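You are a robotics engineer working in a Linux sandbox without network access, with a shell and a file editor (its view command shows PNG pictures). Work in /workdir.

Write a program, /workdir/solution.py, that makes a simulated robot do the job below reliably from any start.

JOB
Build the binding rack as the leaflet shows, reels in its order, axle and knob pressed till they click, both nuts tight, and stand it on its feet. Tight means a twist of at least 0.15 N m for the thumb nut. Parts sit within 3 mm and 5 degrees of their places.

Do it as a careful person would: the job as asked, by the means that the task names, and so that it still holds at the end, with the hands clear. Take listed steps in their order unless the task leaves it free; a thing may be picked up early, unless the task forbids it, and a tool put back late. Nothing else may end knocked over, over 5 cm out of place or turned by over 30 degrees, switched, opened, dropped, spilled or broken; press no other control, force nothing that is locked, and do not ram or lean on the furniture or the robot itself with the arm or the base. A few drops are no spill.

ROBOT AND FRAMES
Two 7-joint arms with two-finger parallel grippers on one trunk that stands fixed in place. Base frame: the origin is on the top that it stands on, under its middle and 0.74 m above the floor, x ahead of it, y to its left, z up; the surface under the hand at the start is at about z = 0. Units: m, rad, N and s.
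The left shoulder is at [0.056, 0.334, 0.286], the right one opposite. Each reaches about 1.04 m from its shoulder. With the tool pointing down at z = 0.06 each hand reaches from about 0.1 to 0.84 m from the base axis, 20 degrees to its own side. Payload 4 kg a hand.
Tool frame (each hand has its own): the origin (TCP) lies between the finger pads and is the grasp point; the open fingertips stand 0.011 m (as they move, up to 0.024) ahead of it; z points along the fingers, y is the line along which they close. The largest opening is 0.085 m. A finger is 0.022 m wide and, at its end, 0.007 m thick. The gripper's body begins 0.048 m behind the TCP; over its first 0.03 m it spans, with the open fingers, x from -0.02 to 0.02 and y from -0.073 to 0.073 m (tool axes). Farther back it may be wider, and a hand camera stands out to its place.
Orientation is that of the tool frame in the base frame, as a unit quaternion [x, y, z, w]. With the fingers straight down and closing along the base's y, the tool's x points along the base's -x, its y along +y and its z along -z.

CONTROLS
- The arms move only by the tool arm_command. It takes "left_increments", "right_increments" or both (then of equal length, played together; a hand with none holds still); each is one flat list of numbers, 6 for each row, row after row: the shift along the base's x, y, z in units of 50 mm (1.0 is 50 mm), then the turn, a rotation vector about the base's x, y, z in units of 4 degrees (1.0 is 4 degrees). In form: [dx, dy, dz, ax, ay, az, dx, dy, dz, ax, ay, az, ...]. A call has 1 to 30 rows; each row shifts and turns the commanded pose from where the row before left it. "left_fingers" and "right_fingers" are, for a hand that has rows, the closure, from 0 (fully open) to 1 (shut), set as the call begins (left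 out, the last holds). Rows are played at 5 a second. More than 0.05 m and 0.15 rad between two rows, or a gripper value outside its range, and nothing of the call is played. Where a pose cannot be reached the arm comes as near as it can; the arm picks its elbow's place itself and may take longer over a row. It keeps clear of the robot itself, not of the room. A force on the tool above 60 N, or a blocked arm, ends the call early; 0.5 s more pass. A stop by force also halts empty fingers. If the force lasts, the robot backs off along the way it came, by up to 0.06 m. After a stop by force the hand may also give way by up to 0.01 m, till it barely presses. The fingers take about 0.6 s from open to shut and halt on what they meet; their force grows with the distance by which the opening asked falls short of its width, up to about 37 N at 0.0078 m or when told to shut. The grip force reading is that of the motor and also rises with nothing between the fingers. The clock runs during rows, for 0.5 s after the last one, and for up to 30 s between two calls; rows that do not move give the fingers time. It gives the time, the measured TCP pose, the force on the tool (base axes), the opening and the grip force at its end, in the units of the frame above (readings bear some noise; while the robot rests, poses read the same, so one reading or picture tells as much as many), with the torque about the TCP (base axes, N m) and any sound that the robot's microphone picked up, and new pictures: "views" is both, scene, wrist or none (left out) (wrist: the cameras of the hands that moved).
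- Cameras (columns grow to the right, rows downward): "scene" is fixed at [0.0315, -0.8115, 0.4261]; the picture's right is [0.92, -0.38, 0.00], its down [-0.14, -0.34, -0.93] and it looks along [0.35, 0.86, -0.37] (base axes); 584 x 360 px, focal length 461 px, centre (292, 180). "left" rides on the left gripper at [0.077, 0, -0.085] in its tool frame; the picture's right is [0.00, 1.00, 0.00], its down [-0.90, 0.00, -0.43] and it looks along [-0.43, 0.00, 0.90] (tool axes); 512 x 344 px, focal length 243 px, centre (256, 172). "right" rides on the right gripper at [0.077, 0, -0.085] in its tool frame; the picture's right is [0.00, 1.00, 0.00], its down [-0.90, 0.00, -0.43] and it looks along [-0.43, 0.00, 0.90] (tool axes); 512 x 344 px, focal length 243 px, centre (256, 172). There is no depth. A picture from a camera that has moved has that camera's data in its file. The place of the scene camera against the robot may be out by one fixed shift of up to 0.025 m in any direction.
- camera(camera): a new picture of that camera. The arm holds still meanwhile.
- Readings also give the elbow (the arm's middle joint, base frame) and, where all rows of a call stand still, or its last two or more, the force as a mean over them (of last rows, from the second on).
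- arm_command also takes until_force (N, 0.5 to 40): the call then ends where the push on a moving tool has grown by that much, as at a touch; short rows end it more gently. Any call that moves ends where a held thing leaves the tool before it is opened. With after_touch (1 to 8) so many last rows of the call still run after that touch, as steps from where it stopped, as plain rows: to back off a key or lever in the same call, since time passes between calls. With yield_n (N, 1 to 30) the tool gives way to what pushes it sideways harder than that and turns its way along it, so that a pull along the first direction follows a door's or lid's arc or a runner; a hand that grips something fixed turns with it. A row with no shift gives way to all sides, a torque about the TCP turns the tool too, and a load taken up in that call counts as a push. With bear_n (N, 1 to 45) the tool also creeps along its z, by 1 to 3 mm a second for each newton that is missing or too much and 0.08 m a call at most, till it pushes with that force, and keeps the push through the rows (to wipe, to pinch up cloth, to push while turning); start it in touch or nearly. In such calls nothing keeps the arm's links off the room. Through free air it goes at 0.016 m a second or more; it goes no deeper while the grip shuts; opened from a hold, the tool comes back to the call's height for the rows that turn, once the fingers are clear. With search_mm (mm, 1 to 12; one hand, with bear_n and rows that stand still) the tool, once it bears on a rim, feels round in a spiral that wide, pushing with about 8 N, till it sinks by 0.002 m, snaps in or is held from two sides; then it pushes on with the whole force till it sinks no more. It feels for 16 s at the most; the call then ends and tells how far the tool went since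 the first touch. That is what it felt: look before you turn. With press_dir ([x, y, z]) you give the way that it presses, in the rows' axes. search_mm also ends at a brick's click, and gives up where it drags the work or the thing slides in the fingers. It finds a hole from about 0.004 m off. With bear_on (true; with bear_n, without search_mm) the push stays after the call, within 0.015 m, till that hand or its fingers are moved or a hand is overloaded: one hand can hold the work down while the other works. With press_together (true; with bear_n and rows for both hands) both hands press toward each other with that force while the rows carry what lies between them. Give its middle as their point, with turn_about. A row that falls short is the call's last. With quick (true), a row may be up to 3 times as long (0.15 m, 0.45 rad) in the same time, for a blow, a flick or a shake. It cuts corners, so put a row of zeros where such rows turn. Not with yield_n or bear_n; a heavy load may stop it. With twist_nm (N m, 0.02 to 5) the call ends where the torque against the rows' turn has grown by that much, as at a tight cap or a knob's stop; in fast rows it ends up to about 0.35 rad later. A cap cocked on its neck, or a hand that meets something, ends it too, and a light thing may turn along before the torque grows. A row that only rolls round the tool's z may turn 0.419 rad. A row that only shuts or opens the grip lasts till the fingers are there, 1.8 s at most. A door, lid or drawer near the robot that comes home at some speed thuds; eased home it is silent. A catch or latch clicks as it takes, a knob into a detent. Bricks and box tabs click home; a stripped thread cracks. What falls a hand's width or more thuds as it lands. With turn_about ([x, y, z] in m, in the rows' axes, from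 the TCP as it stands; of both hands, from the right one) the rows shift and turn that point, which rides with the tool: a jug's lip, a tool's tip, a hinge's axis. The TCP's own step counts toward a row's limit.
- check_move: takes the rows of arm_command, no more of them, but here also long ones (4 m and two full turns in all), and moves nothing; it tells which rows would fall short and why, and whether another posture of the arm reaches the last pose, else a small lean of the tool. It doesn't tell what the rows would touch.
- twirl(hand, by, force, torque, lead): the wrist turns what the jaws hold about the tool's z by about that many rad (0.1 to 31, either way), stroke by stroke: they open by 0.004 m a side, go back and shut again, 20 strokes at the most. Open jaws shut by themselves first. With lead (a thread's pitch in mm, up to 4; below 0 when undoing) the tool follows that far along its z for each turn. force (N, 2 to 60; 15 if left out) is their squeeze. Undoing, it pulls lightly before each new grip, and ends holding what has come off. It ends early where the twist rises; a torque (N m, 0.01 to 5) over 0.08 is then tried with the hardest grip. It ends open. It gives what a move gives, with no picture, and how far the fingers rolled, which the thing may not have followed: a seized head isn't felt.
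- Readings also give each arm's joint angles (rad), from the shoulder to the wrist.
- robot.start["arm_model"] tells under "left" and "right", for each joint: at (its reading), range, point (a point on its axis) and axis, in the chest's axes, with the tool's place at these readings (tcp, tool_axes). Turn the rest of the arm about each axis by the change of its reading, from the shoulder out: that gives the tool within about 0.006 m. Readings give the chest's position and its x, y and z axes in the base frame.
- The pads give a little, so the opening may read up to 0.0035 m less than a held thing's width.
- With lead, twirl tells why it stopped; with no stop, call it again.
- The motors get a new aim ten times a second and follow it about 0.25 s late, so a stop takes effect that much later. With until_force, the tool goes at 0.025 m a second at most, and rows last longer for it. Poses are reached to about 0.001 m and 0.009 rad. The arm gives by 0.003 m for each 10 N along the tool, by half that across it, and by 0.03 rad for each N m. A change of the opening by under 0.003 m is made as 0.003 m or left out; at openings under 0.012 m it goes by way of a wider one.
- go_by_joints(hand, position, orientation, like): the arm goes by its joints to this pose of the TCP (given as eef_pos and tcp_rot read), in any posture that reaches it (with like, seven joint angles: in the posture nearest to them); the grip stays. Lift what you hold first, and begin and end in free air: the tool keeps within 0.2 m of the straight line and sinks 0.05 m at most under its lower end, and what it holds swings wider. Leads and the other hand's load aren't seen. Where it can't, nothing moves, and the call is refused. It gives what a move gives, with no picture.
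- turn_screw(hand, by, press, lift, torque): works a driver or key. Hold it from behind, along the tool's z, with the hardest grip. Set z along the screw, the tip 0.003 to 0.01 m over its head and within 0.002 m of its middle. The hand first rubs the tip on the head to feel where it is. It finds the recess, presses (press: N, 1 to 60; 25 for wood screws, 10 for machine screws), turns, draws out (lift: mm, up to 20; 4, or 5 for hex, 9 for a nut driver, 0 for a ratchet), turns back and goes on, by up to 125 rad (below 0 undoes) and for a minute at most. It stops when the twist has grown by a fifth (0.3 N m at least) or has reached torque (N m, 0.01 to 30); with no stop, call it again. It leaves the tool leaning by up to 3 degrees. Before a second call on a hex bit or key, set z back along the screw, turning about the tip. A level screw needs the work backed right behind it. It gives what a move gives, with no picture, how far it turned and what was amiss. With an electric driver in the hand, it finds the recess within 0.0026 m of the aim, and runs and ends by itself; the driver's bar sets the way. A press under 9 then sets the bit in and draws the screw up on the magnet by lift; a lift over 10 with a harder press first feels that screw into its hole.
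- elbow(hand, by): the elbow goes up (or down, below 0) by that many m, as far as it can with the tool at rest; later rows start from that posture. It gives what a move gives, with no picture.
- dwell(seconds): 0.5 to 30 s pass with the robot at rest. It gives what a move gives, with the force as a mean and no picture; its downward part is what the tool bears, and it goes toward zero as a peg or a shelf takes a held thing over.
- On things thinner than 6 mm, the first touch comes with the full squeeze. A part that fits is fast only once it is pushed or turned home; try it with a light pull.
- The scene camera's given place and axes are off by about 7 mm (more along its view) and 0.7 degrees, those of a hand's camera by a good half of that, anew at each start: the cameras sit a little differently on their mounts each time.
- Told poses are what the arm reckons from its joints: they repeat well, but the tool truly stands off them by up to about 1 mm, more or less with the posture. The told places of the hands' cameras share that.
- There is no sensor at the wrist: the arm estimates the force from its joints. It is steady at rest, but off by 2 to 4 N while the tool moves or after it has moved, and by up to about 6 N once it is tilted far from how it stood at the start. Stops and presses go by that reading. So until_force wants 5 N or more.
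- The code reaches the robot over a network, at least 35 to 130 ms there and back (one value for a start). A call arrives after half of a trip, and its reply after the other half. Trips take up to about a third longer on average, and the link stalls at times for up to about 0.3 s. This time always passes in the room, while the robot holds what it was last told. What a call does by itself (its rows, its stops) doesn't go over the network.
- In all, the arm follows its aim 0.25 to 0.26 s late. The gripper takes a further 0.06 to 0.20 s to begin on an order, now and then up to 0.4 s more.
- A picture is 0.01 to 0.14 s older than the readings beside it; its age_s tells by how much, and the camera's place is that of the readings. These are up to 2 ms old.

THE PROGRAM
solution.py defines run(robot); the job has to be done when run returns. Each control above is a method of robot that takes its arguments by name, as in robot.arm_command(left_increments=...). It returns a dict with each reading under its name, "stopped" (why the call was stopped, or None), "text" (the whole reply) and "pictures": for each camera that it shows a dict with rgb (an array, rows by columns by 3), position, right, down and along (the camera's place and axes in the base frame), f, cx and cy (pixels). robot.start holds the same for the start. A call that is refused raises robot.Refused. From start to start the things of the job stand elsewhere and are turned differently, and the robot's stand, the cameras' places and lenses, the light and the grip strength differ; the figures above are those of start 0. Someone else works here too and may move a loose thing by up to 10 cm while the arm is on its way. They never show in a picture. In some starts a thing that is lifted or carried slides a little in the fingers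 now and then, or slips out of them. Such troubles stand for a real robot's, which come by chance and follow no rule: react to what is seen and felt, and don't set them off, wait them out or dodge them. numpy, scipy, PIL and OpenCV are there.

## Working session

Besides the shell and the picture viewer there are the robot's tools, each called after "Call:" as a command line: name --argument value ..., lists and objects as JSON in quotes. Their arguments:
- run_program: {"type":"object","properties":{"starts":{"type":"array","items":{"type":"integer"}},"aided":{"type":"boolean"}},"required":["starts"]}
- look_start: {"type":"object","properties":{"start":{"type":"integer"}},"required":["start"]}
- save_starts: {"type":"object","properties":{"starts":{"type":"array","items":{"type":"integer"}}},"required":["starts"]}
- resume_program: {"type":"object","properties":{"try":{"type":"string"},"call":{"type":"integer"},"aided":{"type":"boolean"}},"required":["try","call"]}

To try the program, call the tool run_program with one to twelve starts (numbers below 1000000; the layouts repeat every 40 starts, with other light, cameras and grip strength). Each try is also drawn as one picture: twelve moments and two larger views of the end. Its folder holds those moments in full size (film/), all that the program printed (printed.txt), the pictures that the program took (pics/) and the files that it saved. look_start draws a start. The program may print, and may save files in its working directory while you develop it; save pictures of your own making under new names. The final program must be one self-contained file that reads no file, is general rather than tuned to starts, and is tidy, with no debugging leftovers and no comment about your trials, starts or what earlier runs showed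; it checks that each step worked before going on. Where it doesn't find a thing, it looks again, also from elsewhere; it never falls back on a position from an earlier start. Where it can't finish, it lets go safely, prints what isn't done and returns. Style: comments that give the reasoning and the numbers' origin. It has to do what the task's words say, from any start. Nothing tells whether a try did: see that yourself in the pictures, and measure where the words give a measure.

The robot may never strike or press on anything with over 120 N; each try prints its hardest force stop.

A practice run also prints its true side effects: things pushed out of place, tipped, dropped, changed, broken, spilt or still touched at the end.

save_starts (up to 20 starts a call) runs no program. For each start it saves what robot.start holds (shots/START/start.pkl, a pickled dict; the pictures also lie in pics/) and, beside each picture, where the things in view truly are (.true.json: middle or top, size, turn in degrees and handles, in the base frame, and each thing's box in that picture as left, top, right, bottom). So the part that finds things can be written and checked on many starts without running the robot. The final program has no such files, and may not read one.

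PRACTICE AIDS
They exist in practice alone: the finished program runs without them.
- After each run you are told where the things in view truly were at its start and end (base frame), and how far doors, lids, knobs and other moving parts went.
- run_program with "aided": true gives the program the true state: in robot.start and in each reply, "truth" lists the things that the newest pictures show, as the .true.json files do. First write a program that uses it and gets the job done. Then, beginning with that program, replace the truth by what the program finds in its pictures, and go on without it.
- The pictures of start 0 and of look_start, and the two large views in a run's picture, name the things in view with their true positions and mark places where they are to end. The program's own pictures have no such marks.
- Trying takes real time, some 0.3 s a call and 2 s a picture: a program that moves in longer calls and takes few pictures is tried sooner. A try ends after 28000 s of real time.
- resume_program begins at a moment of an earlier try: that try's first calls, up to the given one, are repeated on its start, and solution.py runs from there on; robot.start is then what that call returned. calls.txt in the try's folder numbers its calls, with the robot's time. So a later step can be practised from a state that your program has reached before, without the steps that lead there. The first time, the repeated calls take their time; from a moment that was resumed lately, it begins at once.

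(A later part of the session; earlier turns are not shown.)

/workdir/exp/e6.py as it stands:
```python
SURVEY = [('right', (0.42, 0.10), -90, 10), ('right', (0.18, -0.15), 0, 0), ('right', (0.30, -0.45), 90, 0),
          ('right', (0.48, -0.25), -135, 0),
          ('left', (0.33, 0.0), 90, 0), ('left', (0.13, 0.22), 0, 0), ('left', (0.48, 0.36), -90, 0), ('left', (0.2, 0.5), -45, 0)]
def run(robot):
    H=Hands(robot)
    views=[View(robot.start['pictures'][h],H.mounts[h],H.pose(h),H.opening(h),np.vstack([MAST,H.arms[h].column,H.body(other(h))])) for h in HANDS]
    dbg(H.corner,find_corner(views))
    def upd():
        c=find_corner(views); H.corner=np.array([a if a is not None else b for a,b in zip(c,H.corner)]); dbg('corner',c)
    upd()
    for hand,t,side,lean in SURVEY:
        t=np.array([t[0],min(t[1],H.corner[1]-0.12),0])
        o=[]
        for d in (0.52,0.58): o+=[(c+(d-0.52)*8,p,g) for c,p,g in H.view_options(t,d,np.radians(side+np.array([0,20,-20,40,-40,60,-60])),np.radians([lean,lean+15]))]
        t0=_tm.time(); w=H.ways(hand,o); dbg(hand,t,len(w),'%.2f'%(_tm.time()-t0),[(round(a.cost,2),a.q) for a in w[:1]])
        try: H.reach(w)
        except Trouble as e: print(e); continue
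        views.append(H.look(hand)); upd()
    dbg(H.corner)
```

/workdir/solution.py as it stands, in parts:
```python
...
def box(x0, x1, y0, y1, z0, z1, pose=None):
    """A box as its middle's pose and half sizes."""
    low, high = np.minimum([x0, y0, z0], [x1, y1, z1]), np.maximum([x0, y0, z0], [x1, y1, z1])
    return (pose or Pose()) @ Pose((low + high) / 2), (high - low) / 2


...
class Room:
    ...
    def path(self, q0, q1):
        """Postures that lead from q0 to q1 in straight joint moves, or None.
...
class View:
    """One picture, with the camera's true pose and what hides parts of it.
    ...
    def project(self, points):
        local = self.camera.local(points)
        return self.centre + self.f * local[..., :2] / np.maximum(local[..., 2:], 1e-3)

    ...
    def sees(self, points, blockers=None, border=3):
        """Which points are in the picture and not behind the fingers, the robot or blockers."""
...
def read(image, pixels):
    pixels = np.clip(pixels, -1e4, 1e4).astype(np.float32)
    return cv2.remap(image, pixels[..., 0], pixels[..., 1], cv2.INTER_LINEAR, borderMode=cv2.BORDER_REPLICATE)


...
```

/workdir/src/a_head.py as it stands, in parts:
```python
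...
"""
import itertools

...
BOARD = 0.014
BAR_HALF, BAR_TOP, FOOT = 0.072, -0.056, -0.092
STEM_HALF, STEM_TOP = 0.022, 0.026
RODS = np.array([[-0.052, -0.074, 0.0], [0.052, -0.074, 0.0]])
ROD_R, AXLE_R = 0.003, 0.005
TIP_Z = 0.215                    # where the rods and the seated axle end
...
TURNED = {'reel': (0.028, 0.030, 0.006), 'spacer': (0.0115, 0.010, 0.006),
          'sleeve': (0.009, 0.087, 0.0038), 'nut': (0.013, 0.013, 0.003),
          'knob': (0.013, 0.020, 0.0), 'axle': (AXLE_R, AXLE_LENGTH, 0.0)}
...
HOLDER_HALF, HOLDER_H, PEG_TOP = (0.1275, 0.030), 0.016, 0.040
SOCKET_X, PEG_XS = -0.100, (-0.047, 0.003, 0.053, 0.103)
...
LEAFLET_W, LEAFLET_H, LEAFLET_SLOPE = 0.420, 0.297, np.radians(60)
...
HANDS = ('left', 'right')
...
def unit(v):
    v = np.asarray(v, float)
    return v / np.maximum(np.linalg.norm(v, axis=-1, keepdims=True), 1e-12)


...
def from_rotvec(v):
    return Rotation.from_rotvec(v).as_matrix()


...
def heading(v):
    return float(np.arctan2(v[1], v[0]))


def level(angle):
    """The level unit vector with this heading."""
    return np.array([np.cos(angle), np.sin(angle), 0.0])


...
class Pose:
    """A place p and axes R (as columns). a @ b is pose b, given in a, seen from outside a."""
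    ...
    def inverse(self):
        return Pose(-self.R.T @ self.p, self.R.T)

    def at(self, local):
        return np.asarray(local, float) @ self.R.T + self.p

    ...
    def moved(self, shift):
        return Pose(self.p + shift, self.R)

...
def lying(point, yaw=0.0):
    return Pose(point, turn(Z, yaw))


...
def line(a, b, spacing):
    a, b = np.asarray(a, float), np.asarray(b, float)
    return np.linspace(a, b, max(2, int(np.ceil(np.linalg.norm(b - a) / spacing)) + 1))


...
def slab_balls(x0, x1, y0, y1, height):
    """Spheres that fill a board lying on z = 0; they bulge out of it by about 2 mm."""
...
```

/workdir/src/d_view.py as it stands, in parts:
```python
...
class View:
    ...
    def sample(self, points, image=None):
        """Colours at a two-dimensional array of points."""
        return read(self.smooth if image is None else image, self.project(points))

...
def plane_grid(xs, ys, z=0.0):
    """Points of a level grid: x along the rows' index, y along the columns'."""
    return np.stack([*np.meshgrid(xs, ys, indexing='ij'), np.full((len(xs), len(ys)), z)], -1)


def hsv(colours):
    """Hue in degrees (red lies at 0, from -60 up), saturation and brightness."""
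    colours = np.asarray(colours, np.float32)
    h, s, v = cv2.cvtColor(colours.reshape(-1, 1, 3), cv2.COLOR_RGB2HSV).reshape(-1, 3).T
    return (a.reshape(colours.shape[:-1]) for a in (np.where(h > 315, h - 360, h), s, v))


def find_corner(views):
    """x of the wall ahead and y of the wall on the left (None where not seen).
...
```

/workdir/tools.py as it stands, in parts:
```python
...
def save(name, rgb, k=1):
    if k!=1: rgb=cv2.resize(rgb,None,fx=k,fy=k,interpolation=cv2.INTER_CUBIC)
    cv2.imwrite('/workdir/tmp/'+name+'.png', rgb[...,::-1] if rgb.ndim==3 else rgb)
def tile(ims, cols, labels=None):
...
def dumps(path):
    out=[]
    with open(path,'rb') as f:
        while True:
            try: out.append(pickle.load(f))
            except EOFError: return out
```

```bash
cd /workdir && cat > src/c_things.py <<'E'
# ------------------------------------------------------------------ the things on the bench
def circle(radius, count, middle=(0, 0, 0)):
    """Points of a level circle, and their outward normals."""
    normals = np.array([level(a) for a in (np.arange(count) + 0.5) * 2 * np.pi / count])
    return middle + radius * normals, normals


def border(corners, spacing):
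    """Points along a level, anticlockwise polygon, clear of its corners, and their normals."""
    points, normals = [], []
    for a, b in zip(corners, np.roll(corners, -1, axis=0)):
        count = max(1, int(np.linalg.norm(b - a) / spacing))
        points += [a + (b - a) * share for share in (np.arange(count) + 1) / (count + 1)]
        normals += [np.cross(unit(b - a), Z)] * count
    return np.array(points), np.array(normals)


CHEEK_SHAPE = np.array(
    [(-STEM_HALF, BAR_TOP, 0), (-BAR_HALF, BAR_TOP, 0), (-BAR_HALF, FOOT, 0), (BAR_HALF, FOOT, 0),
     (BAR_HALF, BAR_TOP, 0), (STEM_HALF, BAR_TOP, 0)]
    + [(STEM_HALF * np.cos(a), STEM_TOP * np.sin(a), 0) for a in np.linspace(0, np.pi, 13)])
HOLDER_SHAPE = np.array([(-1, -1, 0), (1, -1, 0), (1, 1, 0), (-1, 1, 0)]) * [*HOLDER_HALF, 0]
BOARDS = {'frame': (CHEEK_SHAPE, BOARD), 'cheek': (CHEEK_SHAPE, BOARD), 'holder': (HOLDER_SHAPE, HOLDER_H)}


@functools.cache
def own_balls(kind):
    """Spheres that fill a thing, in its own frame."""
    if kind == 'leaflet':
        # The sheet rises from its foot along x; its stand fills the room behind it.
        up = np.array([np.cos(LEAFLET_SLOPE), 0, np.sin(LEAFLET_SLOPE)])
        sheet = [s * up + (0.012, y, 0) for s in np.linspace(0, LEAFLET_H - 0.004, 14)
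                 for y in np.linspace(-1, 1, 19) * (LEAFLET_W / 2 - 0.01)]
        stand = [(x, y, z) for y in (-0.195, 0.195) for z in np.arange(0.015, 0.24, 0.028)
                 for x in np.arange(0.04 + z / np.tan(LEAFLET_SLOPE), 0.21, 0.028)]
        return balls(sheet + stand, 0.018)
    if kind == 'holder':
        (x, y), pegs = HOLDER_HALF, [(x, 0, z) for x in PEG_XS for z in np.arange(0.02, PEG_TOP, 0.006)]
        return np.vstack([slab_balls(-x, x, -y, y, HOLDER_H), balls(pegs, 0.004)])
    if kind in BOARDS:
        rods = [balls(line(rod + BOARD * Z, rod + (TIP_Z - 0.002) * Z, 0.006), ROD_R + 0.0005)
                for rod in RODS if kind == 'frame']
        return np.vstack([slab_balls(-BAR_HALF, BAR_HALF, FOOT, BAR_TOP, BOARD),
                          slab_balls(-STEM_HALF, STEM_HALF, BAR_TOP - 0.01, STEM_TOP, BOARD)] + rods)
    radius, height, _ = TURNED[kind]
    if height > 3 * radius:
        return balls(line(0.6 * radius * Z, (height - 0.6 * radius) * Z, radius), 1.08 * radius)
    r = min(height / 2, 0.008)
    return np.vstack([balls(circle(radius - r, int(4 * radius / r), z * Z)[0], r + 0.001)
                      for z in np.unique([r, height / 2, height - r])]
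                     + [balls(height / 2 * Z, min(radius, height / 2))])


class Thing:
    """A part, the holder or the leaflet. Its origin is on its underside, with z up.

    A thing that sits on another one rides with it: its seat is then its pose on that carrier.
    """

    def __init__(self, kind, pose, colour=None):
        self.kind, self.colour = kind, colour
        self.name = f'{colour} {kind}' if colour else kind
        self.carrier, self.seat, self.riders = None, pose, []
        self.lost = False            # it is not where the pose says
        self.gripped = None          # the fingers' opening when they took it

    @property
    def pose(self):
        return self.carrier.pose @ self.seat if self.carrier else self.seat

    @pose.setter
    def pose(self, pose):
        self.seat = self.carrier.pose.inverse() @ pose if self.carrier else pose

    def put_on(self, carrier, seat):
        """Make it a rider of a carrier, or (None) a loose thing again."""
        if self.carrier:
            self.carrier.riders.remove(self)
        if carrier:
            carrier.riders.append(self)
        self.carrier, self.seat = carrier, seat

    @property
    def height(self):
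        return BOARDS[self.kind][1] if self.kind in BOARDS else TURNED[self.kind][1]

    @property
    def middle(self):
        return self.pose.at((0, (FOOT + STEM_TOP) / 2 * (self.kind in ('frame', 'cheek')), self.height / 2))

    def balls(self):
        own = own_balls(self.kind)
        return balls(self.pose.at(own[:, :3]), own[:, 3])

    def boxes(self, pose):
        """Boxes round it and its riders, for it standing at this pose."""
        if self.kind in BOARDS:
            top = TIP_Z if self.kind == 'frame' else BOARD
            own = [box(-BAR_HALF, BAR_HALF, FOOT, BAR_TOP, 0, BOARD, pose),
                   box(-STEM_HALF, STEM_HALF, BAR_TOP, STEM_TOP, 0, BOARD, pose)]
            own += [box(x - ROD_R, x + ROD_R, y - ROD_R, y + ROD_R, 0, top, pose) for x, y, _ in RODS]
        else:
            # Two crossed boxes hug a round part better than one.
            r = TURNED[self.kind][0]
            own = [box(-r, r, -0.7 * r, 0.7 * r, 0, self.height, pose),
                   box(-0.7 * r, 0.7 * r, -r, r, 0, self.height, pose)]
        return own + [b for rider in self.riders for b in rider.boxes(pose @ rider.seat)]

    def outline(self, eye):
        """The edges that show from eye: points, tangents and directions out of the thing."""
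        pose = self.pose
        eye = pose.local(eye)
        if self.kind in BOARDS:
            # A board's sides lie in shade or in light, so only its top face has sure edges.
            points, out = border(BOARDS[self.kind][0], 0.005)
            if self.kind == 'cheek':
                for middle, radius in [(0 * Z, 0.006)] + [(rod, 0.0038) for rod in RODS]:
                    rim, normals = circle(radius, 8, middle)
                    points, out = np.vstack([points, rim]), np.vstack([out, -normals])
            points = points + self.height * Z * (eye[2] > 0)
            tangents = np.cross(Z, out)
        else:
            radius, height, _ = TURNED[self.kind]
            rim, normals = circle(radius, 12 + int(radius / 0.001))
            faces_eye = ((eye - rim) * normals).sum(1) > 0
            # The silhouette runs along a rim where just one of the two faces there shows.
            low, high = faces_eye != (eye[2] < 0), faces_eye != (eye[2] > height)
            points = [rim[low], rim[high] + height * Z]
            tangents = [np.cross(Z, normals[low]), np.cross(Z, normals[high])]
            out = [normals[low] - Z, normals[high] + Z]
            if np.hypot(*eye[:2]) > 1.5 * radius:
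                zs = line([0], [height], 0.005)[1:-1]
                for sign in (-1, 1):
                    normal = level(heading(eye) + sign * np.arccos(radius / np.hypot(*eye[:2])))
                    points.append(radius * normal + zs * Z)
                    tangents.append(np.tile(Z, (len(zs), 1)))
                    out.append(np.tile(normal, (len(zs), 1)))
            points, tangents, out = np.vstack(points), np.vstack(tangents), np.vstack(out)
        return pose.at(points), tangents @ pose.R.T, out @ pose.R.T


E
sed -i 's/^import itertools$/import functools\nimport itertools/' src/a_head.py
cat > src/f_fit.py <<'E'
# --------------------------------------------------------- measuring things by their edges
# How far a thing may be from where it is thought to be: shifts (m) and turns (rad).
ON_BENCH = np.array([0.02, 0.02, 1e-5, 1e-5, 1e-5, 0.2])
MOUNT_PLAY = np.array([0.004] * 3 + [0.007] * 3)


def find_edges(view, points, tangents, out, reach):
    """Search across each outline point for the sharpest change of colour.

    Gives how far outward it lies (px), its contrast, and how many pixels the outline
    would move outward for a shift of the point along each axis.
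    """
    camera = view.camera
    local = camera.local(points)
    slope = view.f / local[:, 2, None, None] * (
        camera.R.T[:2] - (local[:, :2] / local[:, 2:])[:, :, None] * camera.R.T[2])
    along = unit(np.einsum('nij,nj->ni', slope, tangents))
    normals = along[:, ::-1] * (1, -1)
    normals *= np.sign(np.einsum('ni,nij,nj->n', normals, slope, out))[:, None]
    steps = np.arange(-reach - 0.75, reach + 0.76, 0.25)
    across = view.project(points)[:, None] + steps[:, None] * normals[:, None]
    profile = sum(read(view.smooth, across + k * along[:, None]) for k in (-1, 0, 1)) / 3
    change = np.linalg.norm(profile[:, 6:] - profile[:, :-6], axis=2)
    steps = steps[3:-3]
    best = (change * np.exp(-0.5 * (steps / reach) ** 2)).argmax(1)
    # The middle of the peak's upper half is steadier than its very top.
    peak = change[np.arange(len(best)), best]
    mass = np.maximum(change - 0.6 * peak[:, None], 0) * (np.abs(steps - steps[best, None]) <= 1.5) + 1e-9
    contrast = peak * ((best > 0) & (best < len(steps) - 1))
    return mass @ steps / mass.sum(1), contrast, np.einsum('ni,nij->nj', normals, slope)


def fit(views, things, scene, play=ON_BENCH, axes=np.eye(3), reaches=(8, 5, 3, 2, 2), calibrate=False):
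    """Move things till their outlines lie on the edges in the views.

    scene is all that may hide them. play says how freely each thing moves along and about
    these axes. With calibrate, the cameras' mounts are fitted too. Gives for each thing
    the number of outline points in view, and the share of them that lie on an edge.
    """
    mounts = list({id(view.mount): view.mount for view in views}.values()) if calibrate else []
    # Blur makes outlines look a little wide or narrow: a seventh unknown for each thing.
    spread = np.concatenate([np.append(play, 0.5)] * len(things) + [MOUNT_PLAY] * len(mounts))
    total = np.concatenate([np.zeros(7 * len(things))] + mounts)
    pairs = []
    for view, (k, thing) in itertools.product(views, enumerate(things)):
        hiding = [t.balls() for t in scene if t is not thing and t is not thing.carrier and not t.lost]
        pairs.append((view, k, np.vstack(hiding + [np.zeros((0, 4))])))
    for reach in reaches:
        rows, misses, weights, owners = [], [], [], []
        for view, k, hiding in pairs:
            camera, thing = view.camera, things[k]
            edges = thing.outline(camera.p)
            seen = view.sees(edges[0], hiding, border=reach + 2)
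            if seen.sum() < 4:
                continue
            points, tangents, out = (a[seen] for a in edges)
            miss, contrast, gain = find_edges(view, points, tangents, out, reach)
            J = np.zeros((len(points), len(total)))
            J[:, 7 * k:7 * k + 7] = np.hstack(
                [gain @ axes, np.cross(points - thing.middle, gain) @ axes, np.ones((len(points), 1))])
            for m, mount in enumerate(mounts):
                if mount is view.mount:
                    J[:, 7 * len(things) + 6 * m:][:, :6] = -np.hstack(
                        [gain @ camera.R, np.cross(points - camera.p, gain) @ camera.R])
            rows.append(J)
            misses.append(miss - total[7 * k + 6])
            weights.append(np.clip((contrast - 3) / 12, 0, 1))
            owners.append(np.full(len(points), k))
        if not rows:
            return [(0, 0.0)] * len(things)
        J, miss, weight, owner = (np.concatenate(a) for a in (rows, misses, weights, owners))
        step = np.zeros(len(total))
        for scale in np.geomspace(reach, 0.2 * reach, 6):
            robust = weight / (1 + ((miss - J @ step) / scale) ** 2)
            step = np.linalg.solve(J.T @ (robust[:, None] * J) + np.diag(spread ** -2),
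                                   J.T @ (robust * miss) - total / spread ** 2)
        total += step
        for k, thing in enumerate(things):
            spin, middle = from_rotvec(axes @ step[7 * k + 3:7 * k + 6]), thing.middle
            thing.pose = Pose(middle + axes @ step[7 * k:7 * k + 3], spin) @ thing.pose.moved(-middle)
        for m, mount in enumerate(mounts):
            mount += step[7 * len(things) + 6 * m:][:6]
    on_edge = (np.abs(miss - J @ step) < 0.8) & (weight > 0.25)
    return [((owner == k).sum(), on_edge[owner == k].sum() / max((owner == k).sum(), 1))
            for k in range(len(things))]


E
cat > build.sh <<'E'
#!/bin/bash
# build.sh [extra files]: library + extras -> solution.py ; library alone -> lib.py
cd /workdir; cat src/*.py > lib.py; cat lib.py "$@" > solution.py
E
chmod +x build.sh; ./build.sh exp/e6.py exp/dev.py
cat > off.py <<'E'
import sys; sys.path.insert(0,'/workdir')
from tools import *
from lib import *
import lib, time
np.set_printoptions(precision=4,suppress=True,linewidth=170)
def views_of(d, calibrated=False):
    mounts={h:np.zeros(6) for h in HANDS}; V=[]
    D=dumps(d+'/views.pkl')
    for i,r in enumerate(D):
        h=r['hand'] or HANDS[i%2]
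        v=View(r['picture'],r['mount'] if calibrated else mounts[h],Pose(r['p'],r['R']),r['opening'],r['parts']); v.hand=h; v.rec=r; V.append(v)
    return V,mounts
SURV={int(d.split('start')[1]):d for d in sorted(glob.glob('/workdir/runs/009_*')+glob.glob('/workdir/runs/010_*'))}
KIND={'rack frame':'frame','spacer ring':'spacer','binding reel':'reel','rail sleeve':'sleeve','end cheek':'cheek','reel axle':'axle','thumb nut':'nut','axle knob':'knob'}
def true_things(tr):
    T=[]
    for t in tr:
        k=KIND.get(t['name'])
        if not k: continue
        P=lying([*t['centre'][:2],t['foot_top_z'][0]],np.radians(t['yaw']))
        if k in('frame','cheek'): P=P@Pose((0,0.033,0))
        T.append(Thing(k,P))
    return T
def draw(v,things,k=3,crop=None,scene=None):
    im=cv2.resize(v.rgb,None,fx=k,fy=k,interpolation=cv2.INTER_CUBIC)
    for t in things:
        if t.kind=='leaflet': p=t.balls()[:,:3]; s=v.sees(p)
        else:
            p=t.outline(v.camera.p)[0]
            s=v.sees(p,np.vstack([o.balls() for o in (scene or things) if o is not t and o is not t.carrier]+[np.zeros((0,4))]))
        for u,ok in zip((v.project(p)+0.5)*k-0.5,s):
            if abs(u).max()<5000: cv2.circle(im,(int(round(u[0])),int(round(u[1]))),1,(0,255,0) if ok else (255,0,0),-1)
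    return im
E
cat > tmp/t1.py <<'E'
from off import *
for s,d in SURV.items():
    V,M=views_of(d); T=true_things(V[-1].rec['truth']); F=[t for t in T if t.kind not in('axle','sleeve')]; P0=[t.pose for t in F]
    t0=time.process_time()
    fit(V,[t for t in F if t.kind in('reel','frame','cheek')],T,reaches=(8,6,4,3),calibrate=True)
    for t,p in zip(F,P0): t.pose=p
    r=fit(V,F,T,reaches=(4,3,2,2),calibrate=True)
    E=np.array([t.middle-(p@t.pose.inverse()).at(t.middle) for t,p in zip(F,P0)])[:,:2]*1000
    print(s,'%.1fs'%(time.process_time()-t0),'mean',E.mean(0).round(1),'sd',E.std(0).round(2),'max %.1f'%abs(E).max(),np.round([a[1] for a in r],2),(M['left']*1000).round(1),(M['right']*1000).round(1))
E
PYTHONPATH=. python tmp/t1.py
```

```text
Traceback (most recent call last):
  File "/workdir/tmp/t1.py", line 1, in <module>
    from off import *
  File "/workdir/off.py", line 2, in <module>
    from tools import *
  File "/workdir/tools.py", line 1, in <module>
    import pickle, json, numpy as np, cv2, glob, os
ModuleNotFoundError: No module named 'cv2'
```

```bash
cd /workdir && echo $PYTHONPATH; cat > py <<'E'
#!/bin/bash
cd /workdir; PYTHONPATH=/workdir:$PYTHONPATH OMP_NUM_THREADS=1 OPENBLAS_NUM_THREADS=1 exec python "$@"
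E
chmod +x py; ./py tmp/t1.py
```

```text
0 0.7s mean [ 0.8 -0.3] sd [0.38 0.39] max 1.3 [0.98 1.   1.   0.98 0.94 0.96 0.99 1.   0.95 0.92 0.99] [ 0.3  5.2 -7.8  5.9  4.7 -5.6] [-2.1 -2.9 -2.4 -3.7 -1.8  3.9]
10 0.7s mean [0.6 0.3] sd [0.58 0.42] max 1.5 [0.95 0.82 0.96 0.95 0.97 0.87 0.98 0.86 0.99 0.94 0.98] [-0.1  2.5 -2.4  4.8 -3.2 -1.8] [ 0.4 -0.9 -7.8  1.7  6.5 -1.7]
1 0.7s mean [ 0.2 -0.5] sd [0.56 0.47] max 1.8 [0.98 0.97 1.   0.95 0.92 0.89 0.99 0.91 1.   0.94 0.96] [-2.4 -0.7 -0.2  1.8  6.1 -6.3] [-1.9 -0.8 -0.5 -0.7 -2.5  1.3]
12 0.7s mean [-0.8 -0.6] sd [0.43 0.32] max 1.9 [0.96 0.97 0.99 0.9  0.97 0.95 1.   0.93 0.98 0.92 0.97] [-0.9 -1.4  1.7 -1.  -1.9  3.6] [ 1.2 -2.  -5.3  3.9 -7.4  0.6]
13 0.7s mean [ 0.3 -0.2] sd [0.36 0.52] max 1.1 [0.96 0.94 0.99 0.97 0.96 0.91 1.   1.   1.   0.95 0.99] [ 1.6 -1.2 -9.8  5.4  1.2  4. ] [-1.5 -2.  -1.8 -4.1 -3.4 -0.5]
14 0.7s mean [-0.2  0.1] sd [0.42 0.48] max 0.9 [0.99 0.98 0.98 1.   0.92 1.   0.97 0.97 0.96 1.   0.99] [ 2.7 -3.1  0.6  1.7 -1.5 -0.7] [ 0.4 -3.4  3.1 -0.2  0.2  2.2]
17 0.7s mean [-0.2  0.3] sd [0.36 0.33] max 0.7 [0.98 0.9  1.   0.98 0.92 0.87 0.97 0.87 0.99 0.91 0.99] [-1.4  2.1  7.   4.  -0.4  6.1] [ -4.3  -2.8 -13.2  -0.6   5.7   0.3]
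2 0.7s mean [0. 1.] sd [0.47 0.36] max 1.6 [0.95 0.92 1.   0.93 0.94 0.95 0.97 0.97 0.96 0.96 0.99] [1.4 2.2 5.1 0.9 4.1 2.6] [ 2.1 -0.1 -0.7  4.4 -4.2 -8.1]
22 0.7s mean [0.  0.1] sd [0.27 0.31] max 0.6 [0.97 0.99 1.   0.96 0.96 0.97 0.99 0.96 0.99 0.86 0.99] [ 1.   1.8  2.   4.1 11.5  1.2] [ -1.7  -2.1 -11.2  -3.2  -1.4   3.9]
3 0.7s mean [0.2 0.2] sd [0.43 0.41] max 1.1 [0.98 0.91 1.   0.96 0.89 0.99 1.   0.92 0.95 0.99 0.99] [ 5.3  5.   3.1 -0.2 -2.3  4.4] [ 1.6  0.7 -3.3 10.9  0.1 -3.1]
4 0.7s mean [-0.   0.3] sd [0.37 0.57] max 1.2 [0.98 0.95 0.98 0.9  0.95 0.99 0.99 0.9  0.96 0.94 0.97] [ 1.   0.3 -7.9  0.9 -3.2  0.8] [-0.7 -0.3  7.3  8.3 -1.9  0.8]
6 0.8s mean [-1.  -0.2] sd [0.23 0.35] max 1.3 [0.97 0.92 1.   0.91 0.95 0.93 0.99 0.88 0.98 1.   1.  ] [-0.8  4.  -1.1 -2.4 -1.2  0.8] [-3.  -8.9 -3.5  4.  -1.5 -3.6]
7 0.7s mean [-1.6  0.3] sd [0.47 0.46] max 2.7 [0.87 0.89 1.   0.84 0.93 0.78 0.93 0.95 0.98 0.85 0.82] [ 0.   0.3 -8.1 -3.1 -9.  -9. ] [ 3.  -4.   6.8 -3.3 -4.   0.7]
9 0.7s mean [0.6 0.1] sd [0.69 0.5 ] max 1.6 [0.95 0.96 1.   0.95 0.98 0.88 0.94 0.97 0.95 0.94 0.93] [ 4.8  1.4  1.2 -7.4  0.7 -6.1] [-1.4 -2.4 -3.8  2.3 12.4  0.4]
```

```bash
cd /workdir && sed -i 's/MOUNT_PLAY = .*/MOUNT_PLAY = np.array([0.004, 0.004, 0.008, 0.007, 0.007, 0.007])/' src/f_fit.py && ./build.sh && cat > tmp/t2.py <<'E'
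from off import *
import warnings; warnings.simplefilter('ignore')
ims=[]
for s in (0,1,7,9,10,13):
    V,M=views_of(SURV[s]); T=true_things(V[-1].rec['truth']); F=[t for t in T if t.kind not in('axle','sleeve')]
    fit(V,F,T,reaches=(8,6,4,3,2),calibrate=True)
    xs=np.arange(0.8,-0.12,-0.0025); ys=np.arange(0.8,-0.75,-0.0025); G=plane_grid(xs,ys,0.01)
    t0=time.process_time(); A=[]
    for v in V:
        c=v.sample(G); seen=v.sees(G); h,sa,b=hsv(c)
        bench=np.median(c[seen&(sa<0.25)&(b>50)&(b<210)],axis=0)
        c=c/bench*128; c[~seen]=np.nan; A.append(c)
    print(s,time.process_time()-t0,bench)
    ims.append(np.nan_to_num(np.nanmedian(A,axis=0)).clip(0,255).astype(np.uint8))
save('a',tile(ims,2))
E
./py tmp/t2.py
```

```text
0 1.0403992549999999 [114.2037 114.487  109.2131]
1 0.9222935730000001 [116.7644 106.5711  97.5506]
7 0.9626892820000004 [124.639  118.3644 106.0174]
9 0.9982861519999995 [113.2504 111.2273 103.0441]
10 1.0232603840000003 [132.3665 128.8466 125.0049]
13 0.9658291099999996 [97.6796 96.9468 93.5269]
```

View /workdir/tmp/a.png

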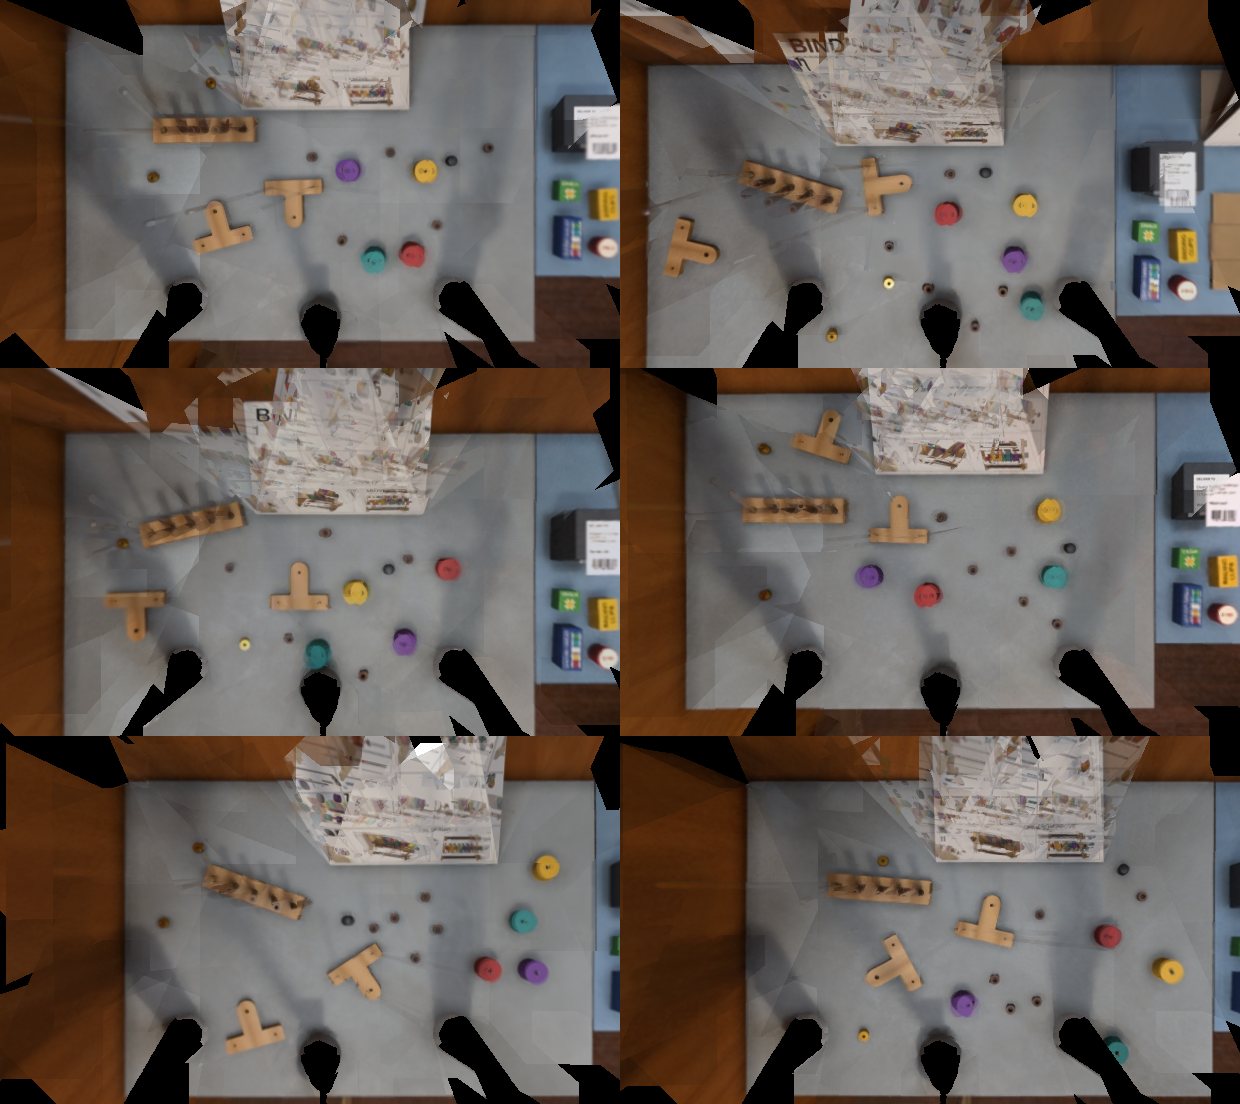

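```bash
cd /workdir && cat > tmp/t3.py <<'E'
from off import *
import warnings; warnings.simplefilter('ignore')
from scipy.ndimage import maximum_filter
CELL=0.002
def disc(r0,r1):
    n=int(r1/CELL); d=np.hypot(*np.mgrid[-n:n+1,-n:n+1])*CELL; k=((d>=r0)&(d<=r1)).astype(np.float32); return k/k.sum()
rows=[]
for s in SURV:
    V,M=views_of(SURV[s]); T=true_things(V[-1].rec['truth']); F=[t for t in T if t.kind not in('axle','sleeve')]
    fit(V,F,T,reaches=(8,6,4,3,2),calibrate=True); c=find_corner(V)
    xs=np.arange(c[0]-0.78,c[0]-0.01,CELL); ys=np.arange(c[1]-1.16,c[1]-0.01,CELL); G=plane_grid(xs,ys,0.008)
    A=[]
    for v in V:
        c=v.sample(G); seen=cv2.resize(v.sees(G[::4,::4]).astype(np.float32),G.shape[1::-1])>0.99; h,sa,b=hsv(c)
        bench=np.median(c[seen&(sa<0.25)&(b>50)&(b<210)],axis=0)
        c=c/bench*100; c[~seen]=np.nan; A.append(c)
    m=np.nan_to_num(np.nanmedian(A,axis=0),nan=100).clip(1,255).astype(np.uint8)
    bg=cv2.medianBlur(m,29).astype(np.float32); L=np.log(m/bg)
    d=np.minimum(np.abs(L).max(2)/0.35,1)
    sc=cv2.filter2D(d,-1,disc(0,0.011))-cv2.filter2D(d,-1,disc(0.02,0.028))
    col=cv2.filter2D(m.astype(np.float32),-1,disc(0,0.010))/bg
    out=[]
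    for i,j in zip(*np.nonzero((sc==maximum_filter(sc,15))&(sc>0.45))):
        p=G[i,j]; dist=[np.linalg.norm((t.middle-p)[:2]) for t in T]; k=np.argmin(dist)
        lab=T[k].kind if dist[k]<0.02 else '?'
        r,g,b=np.log(col[i,j])
        if p[0]>xs[-1]-0.22 and ys[-1]-0.95<p[1]<ys[-1]-0.38: continue
        rows.append((s,lab,p[:2].round(3),sc[i,j],g,r-g,g-b))
for lab in ('spacer','nut','knob'):
    a=np.array([r[3:] for r in rows if r[1]==lab]); print(lab,len(a),'min',a.min(0).round(2),'max',a.max(0).round(2))
for r in rows:
    if r[1] not in('spacer',): print(*r[:3],np.round(r[3:],2))
E
./py tmp/t3.py | awk 'NR<=3 || $0 !~ /sleeve|reel/' | cut -c1-60 | paste - - | column -t -s$'\t'
```

```text
bash: column: command not found
Traceback (most recent call last):
  File "/workdir/tmp/t3.py", line 30, in <module>
    a=np.array([r[3:] for r in rows if r[1]==lab]); print(lab,len(a),'min',a.min(0).round(2),'max',a.max(0).round(2))
                                                                           ~~~~~^^^
ValueError: zero-size array to reduction operation minimum which has no identity
```

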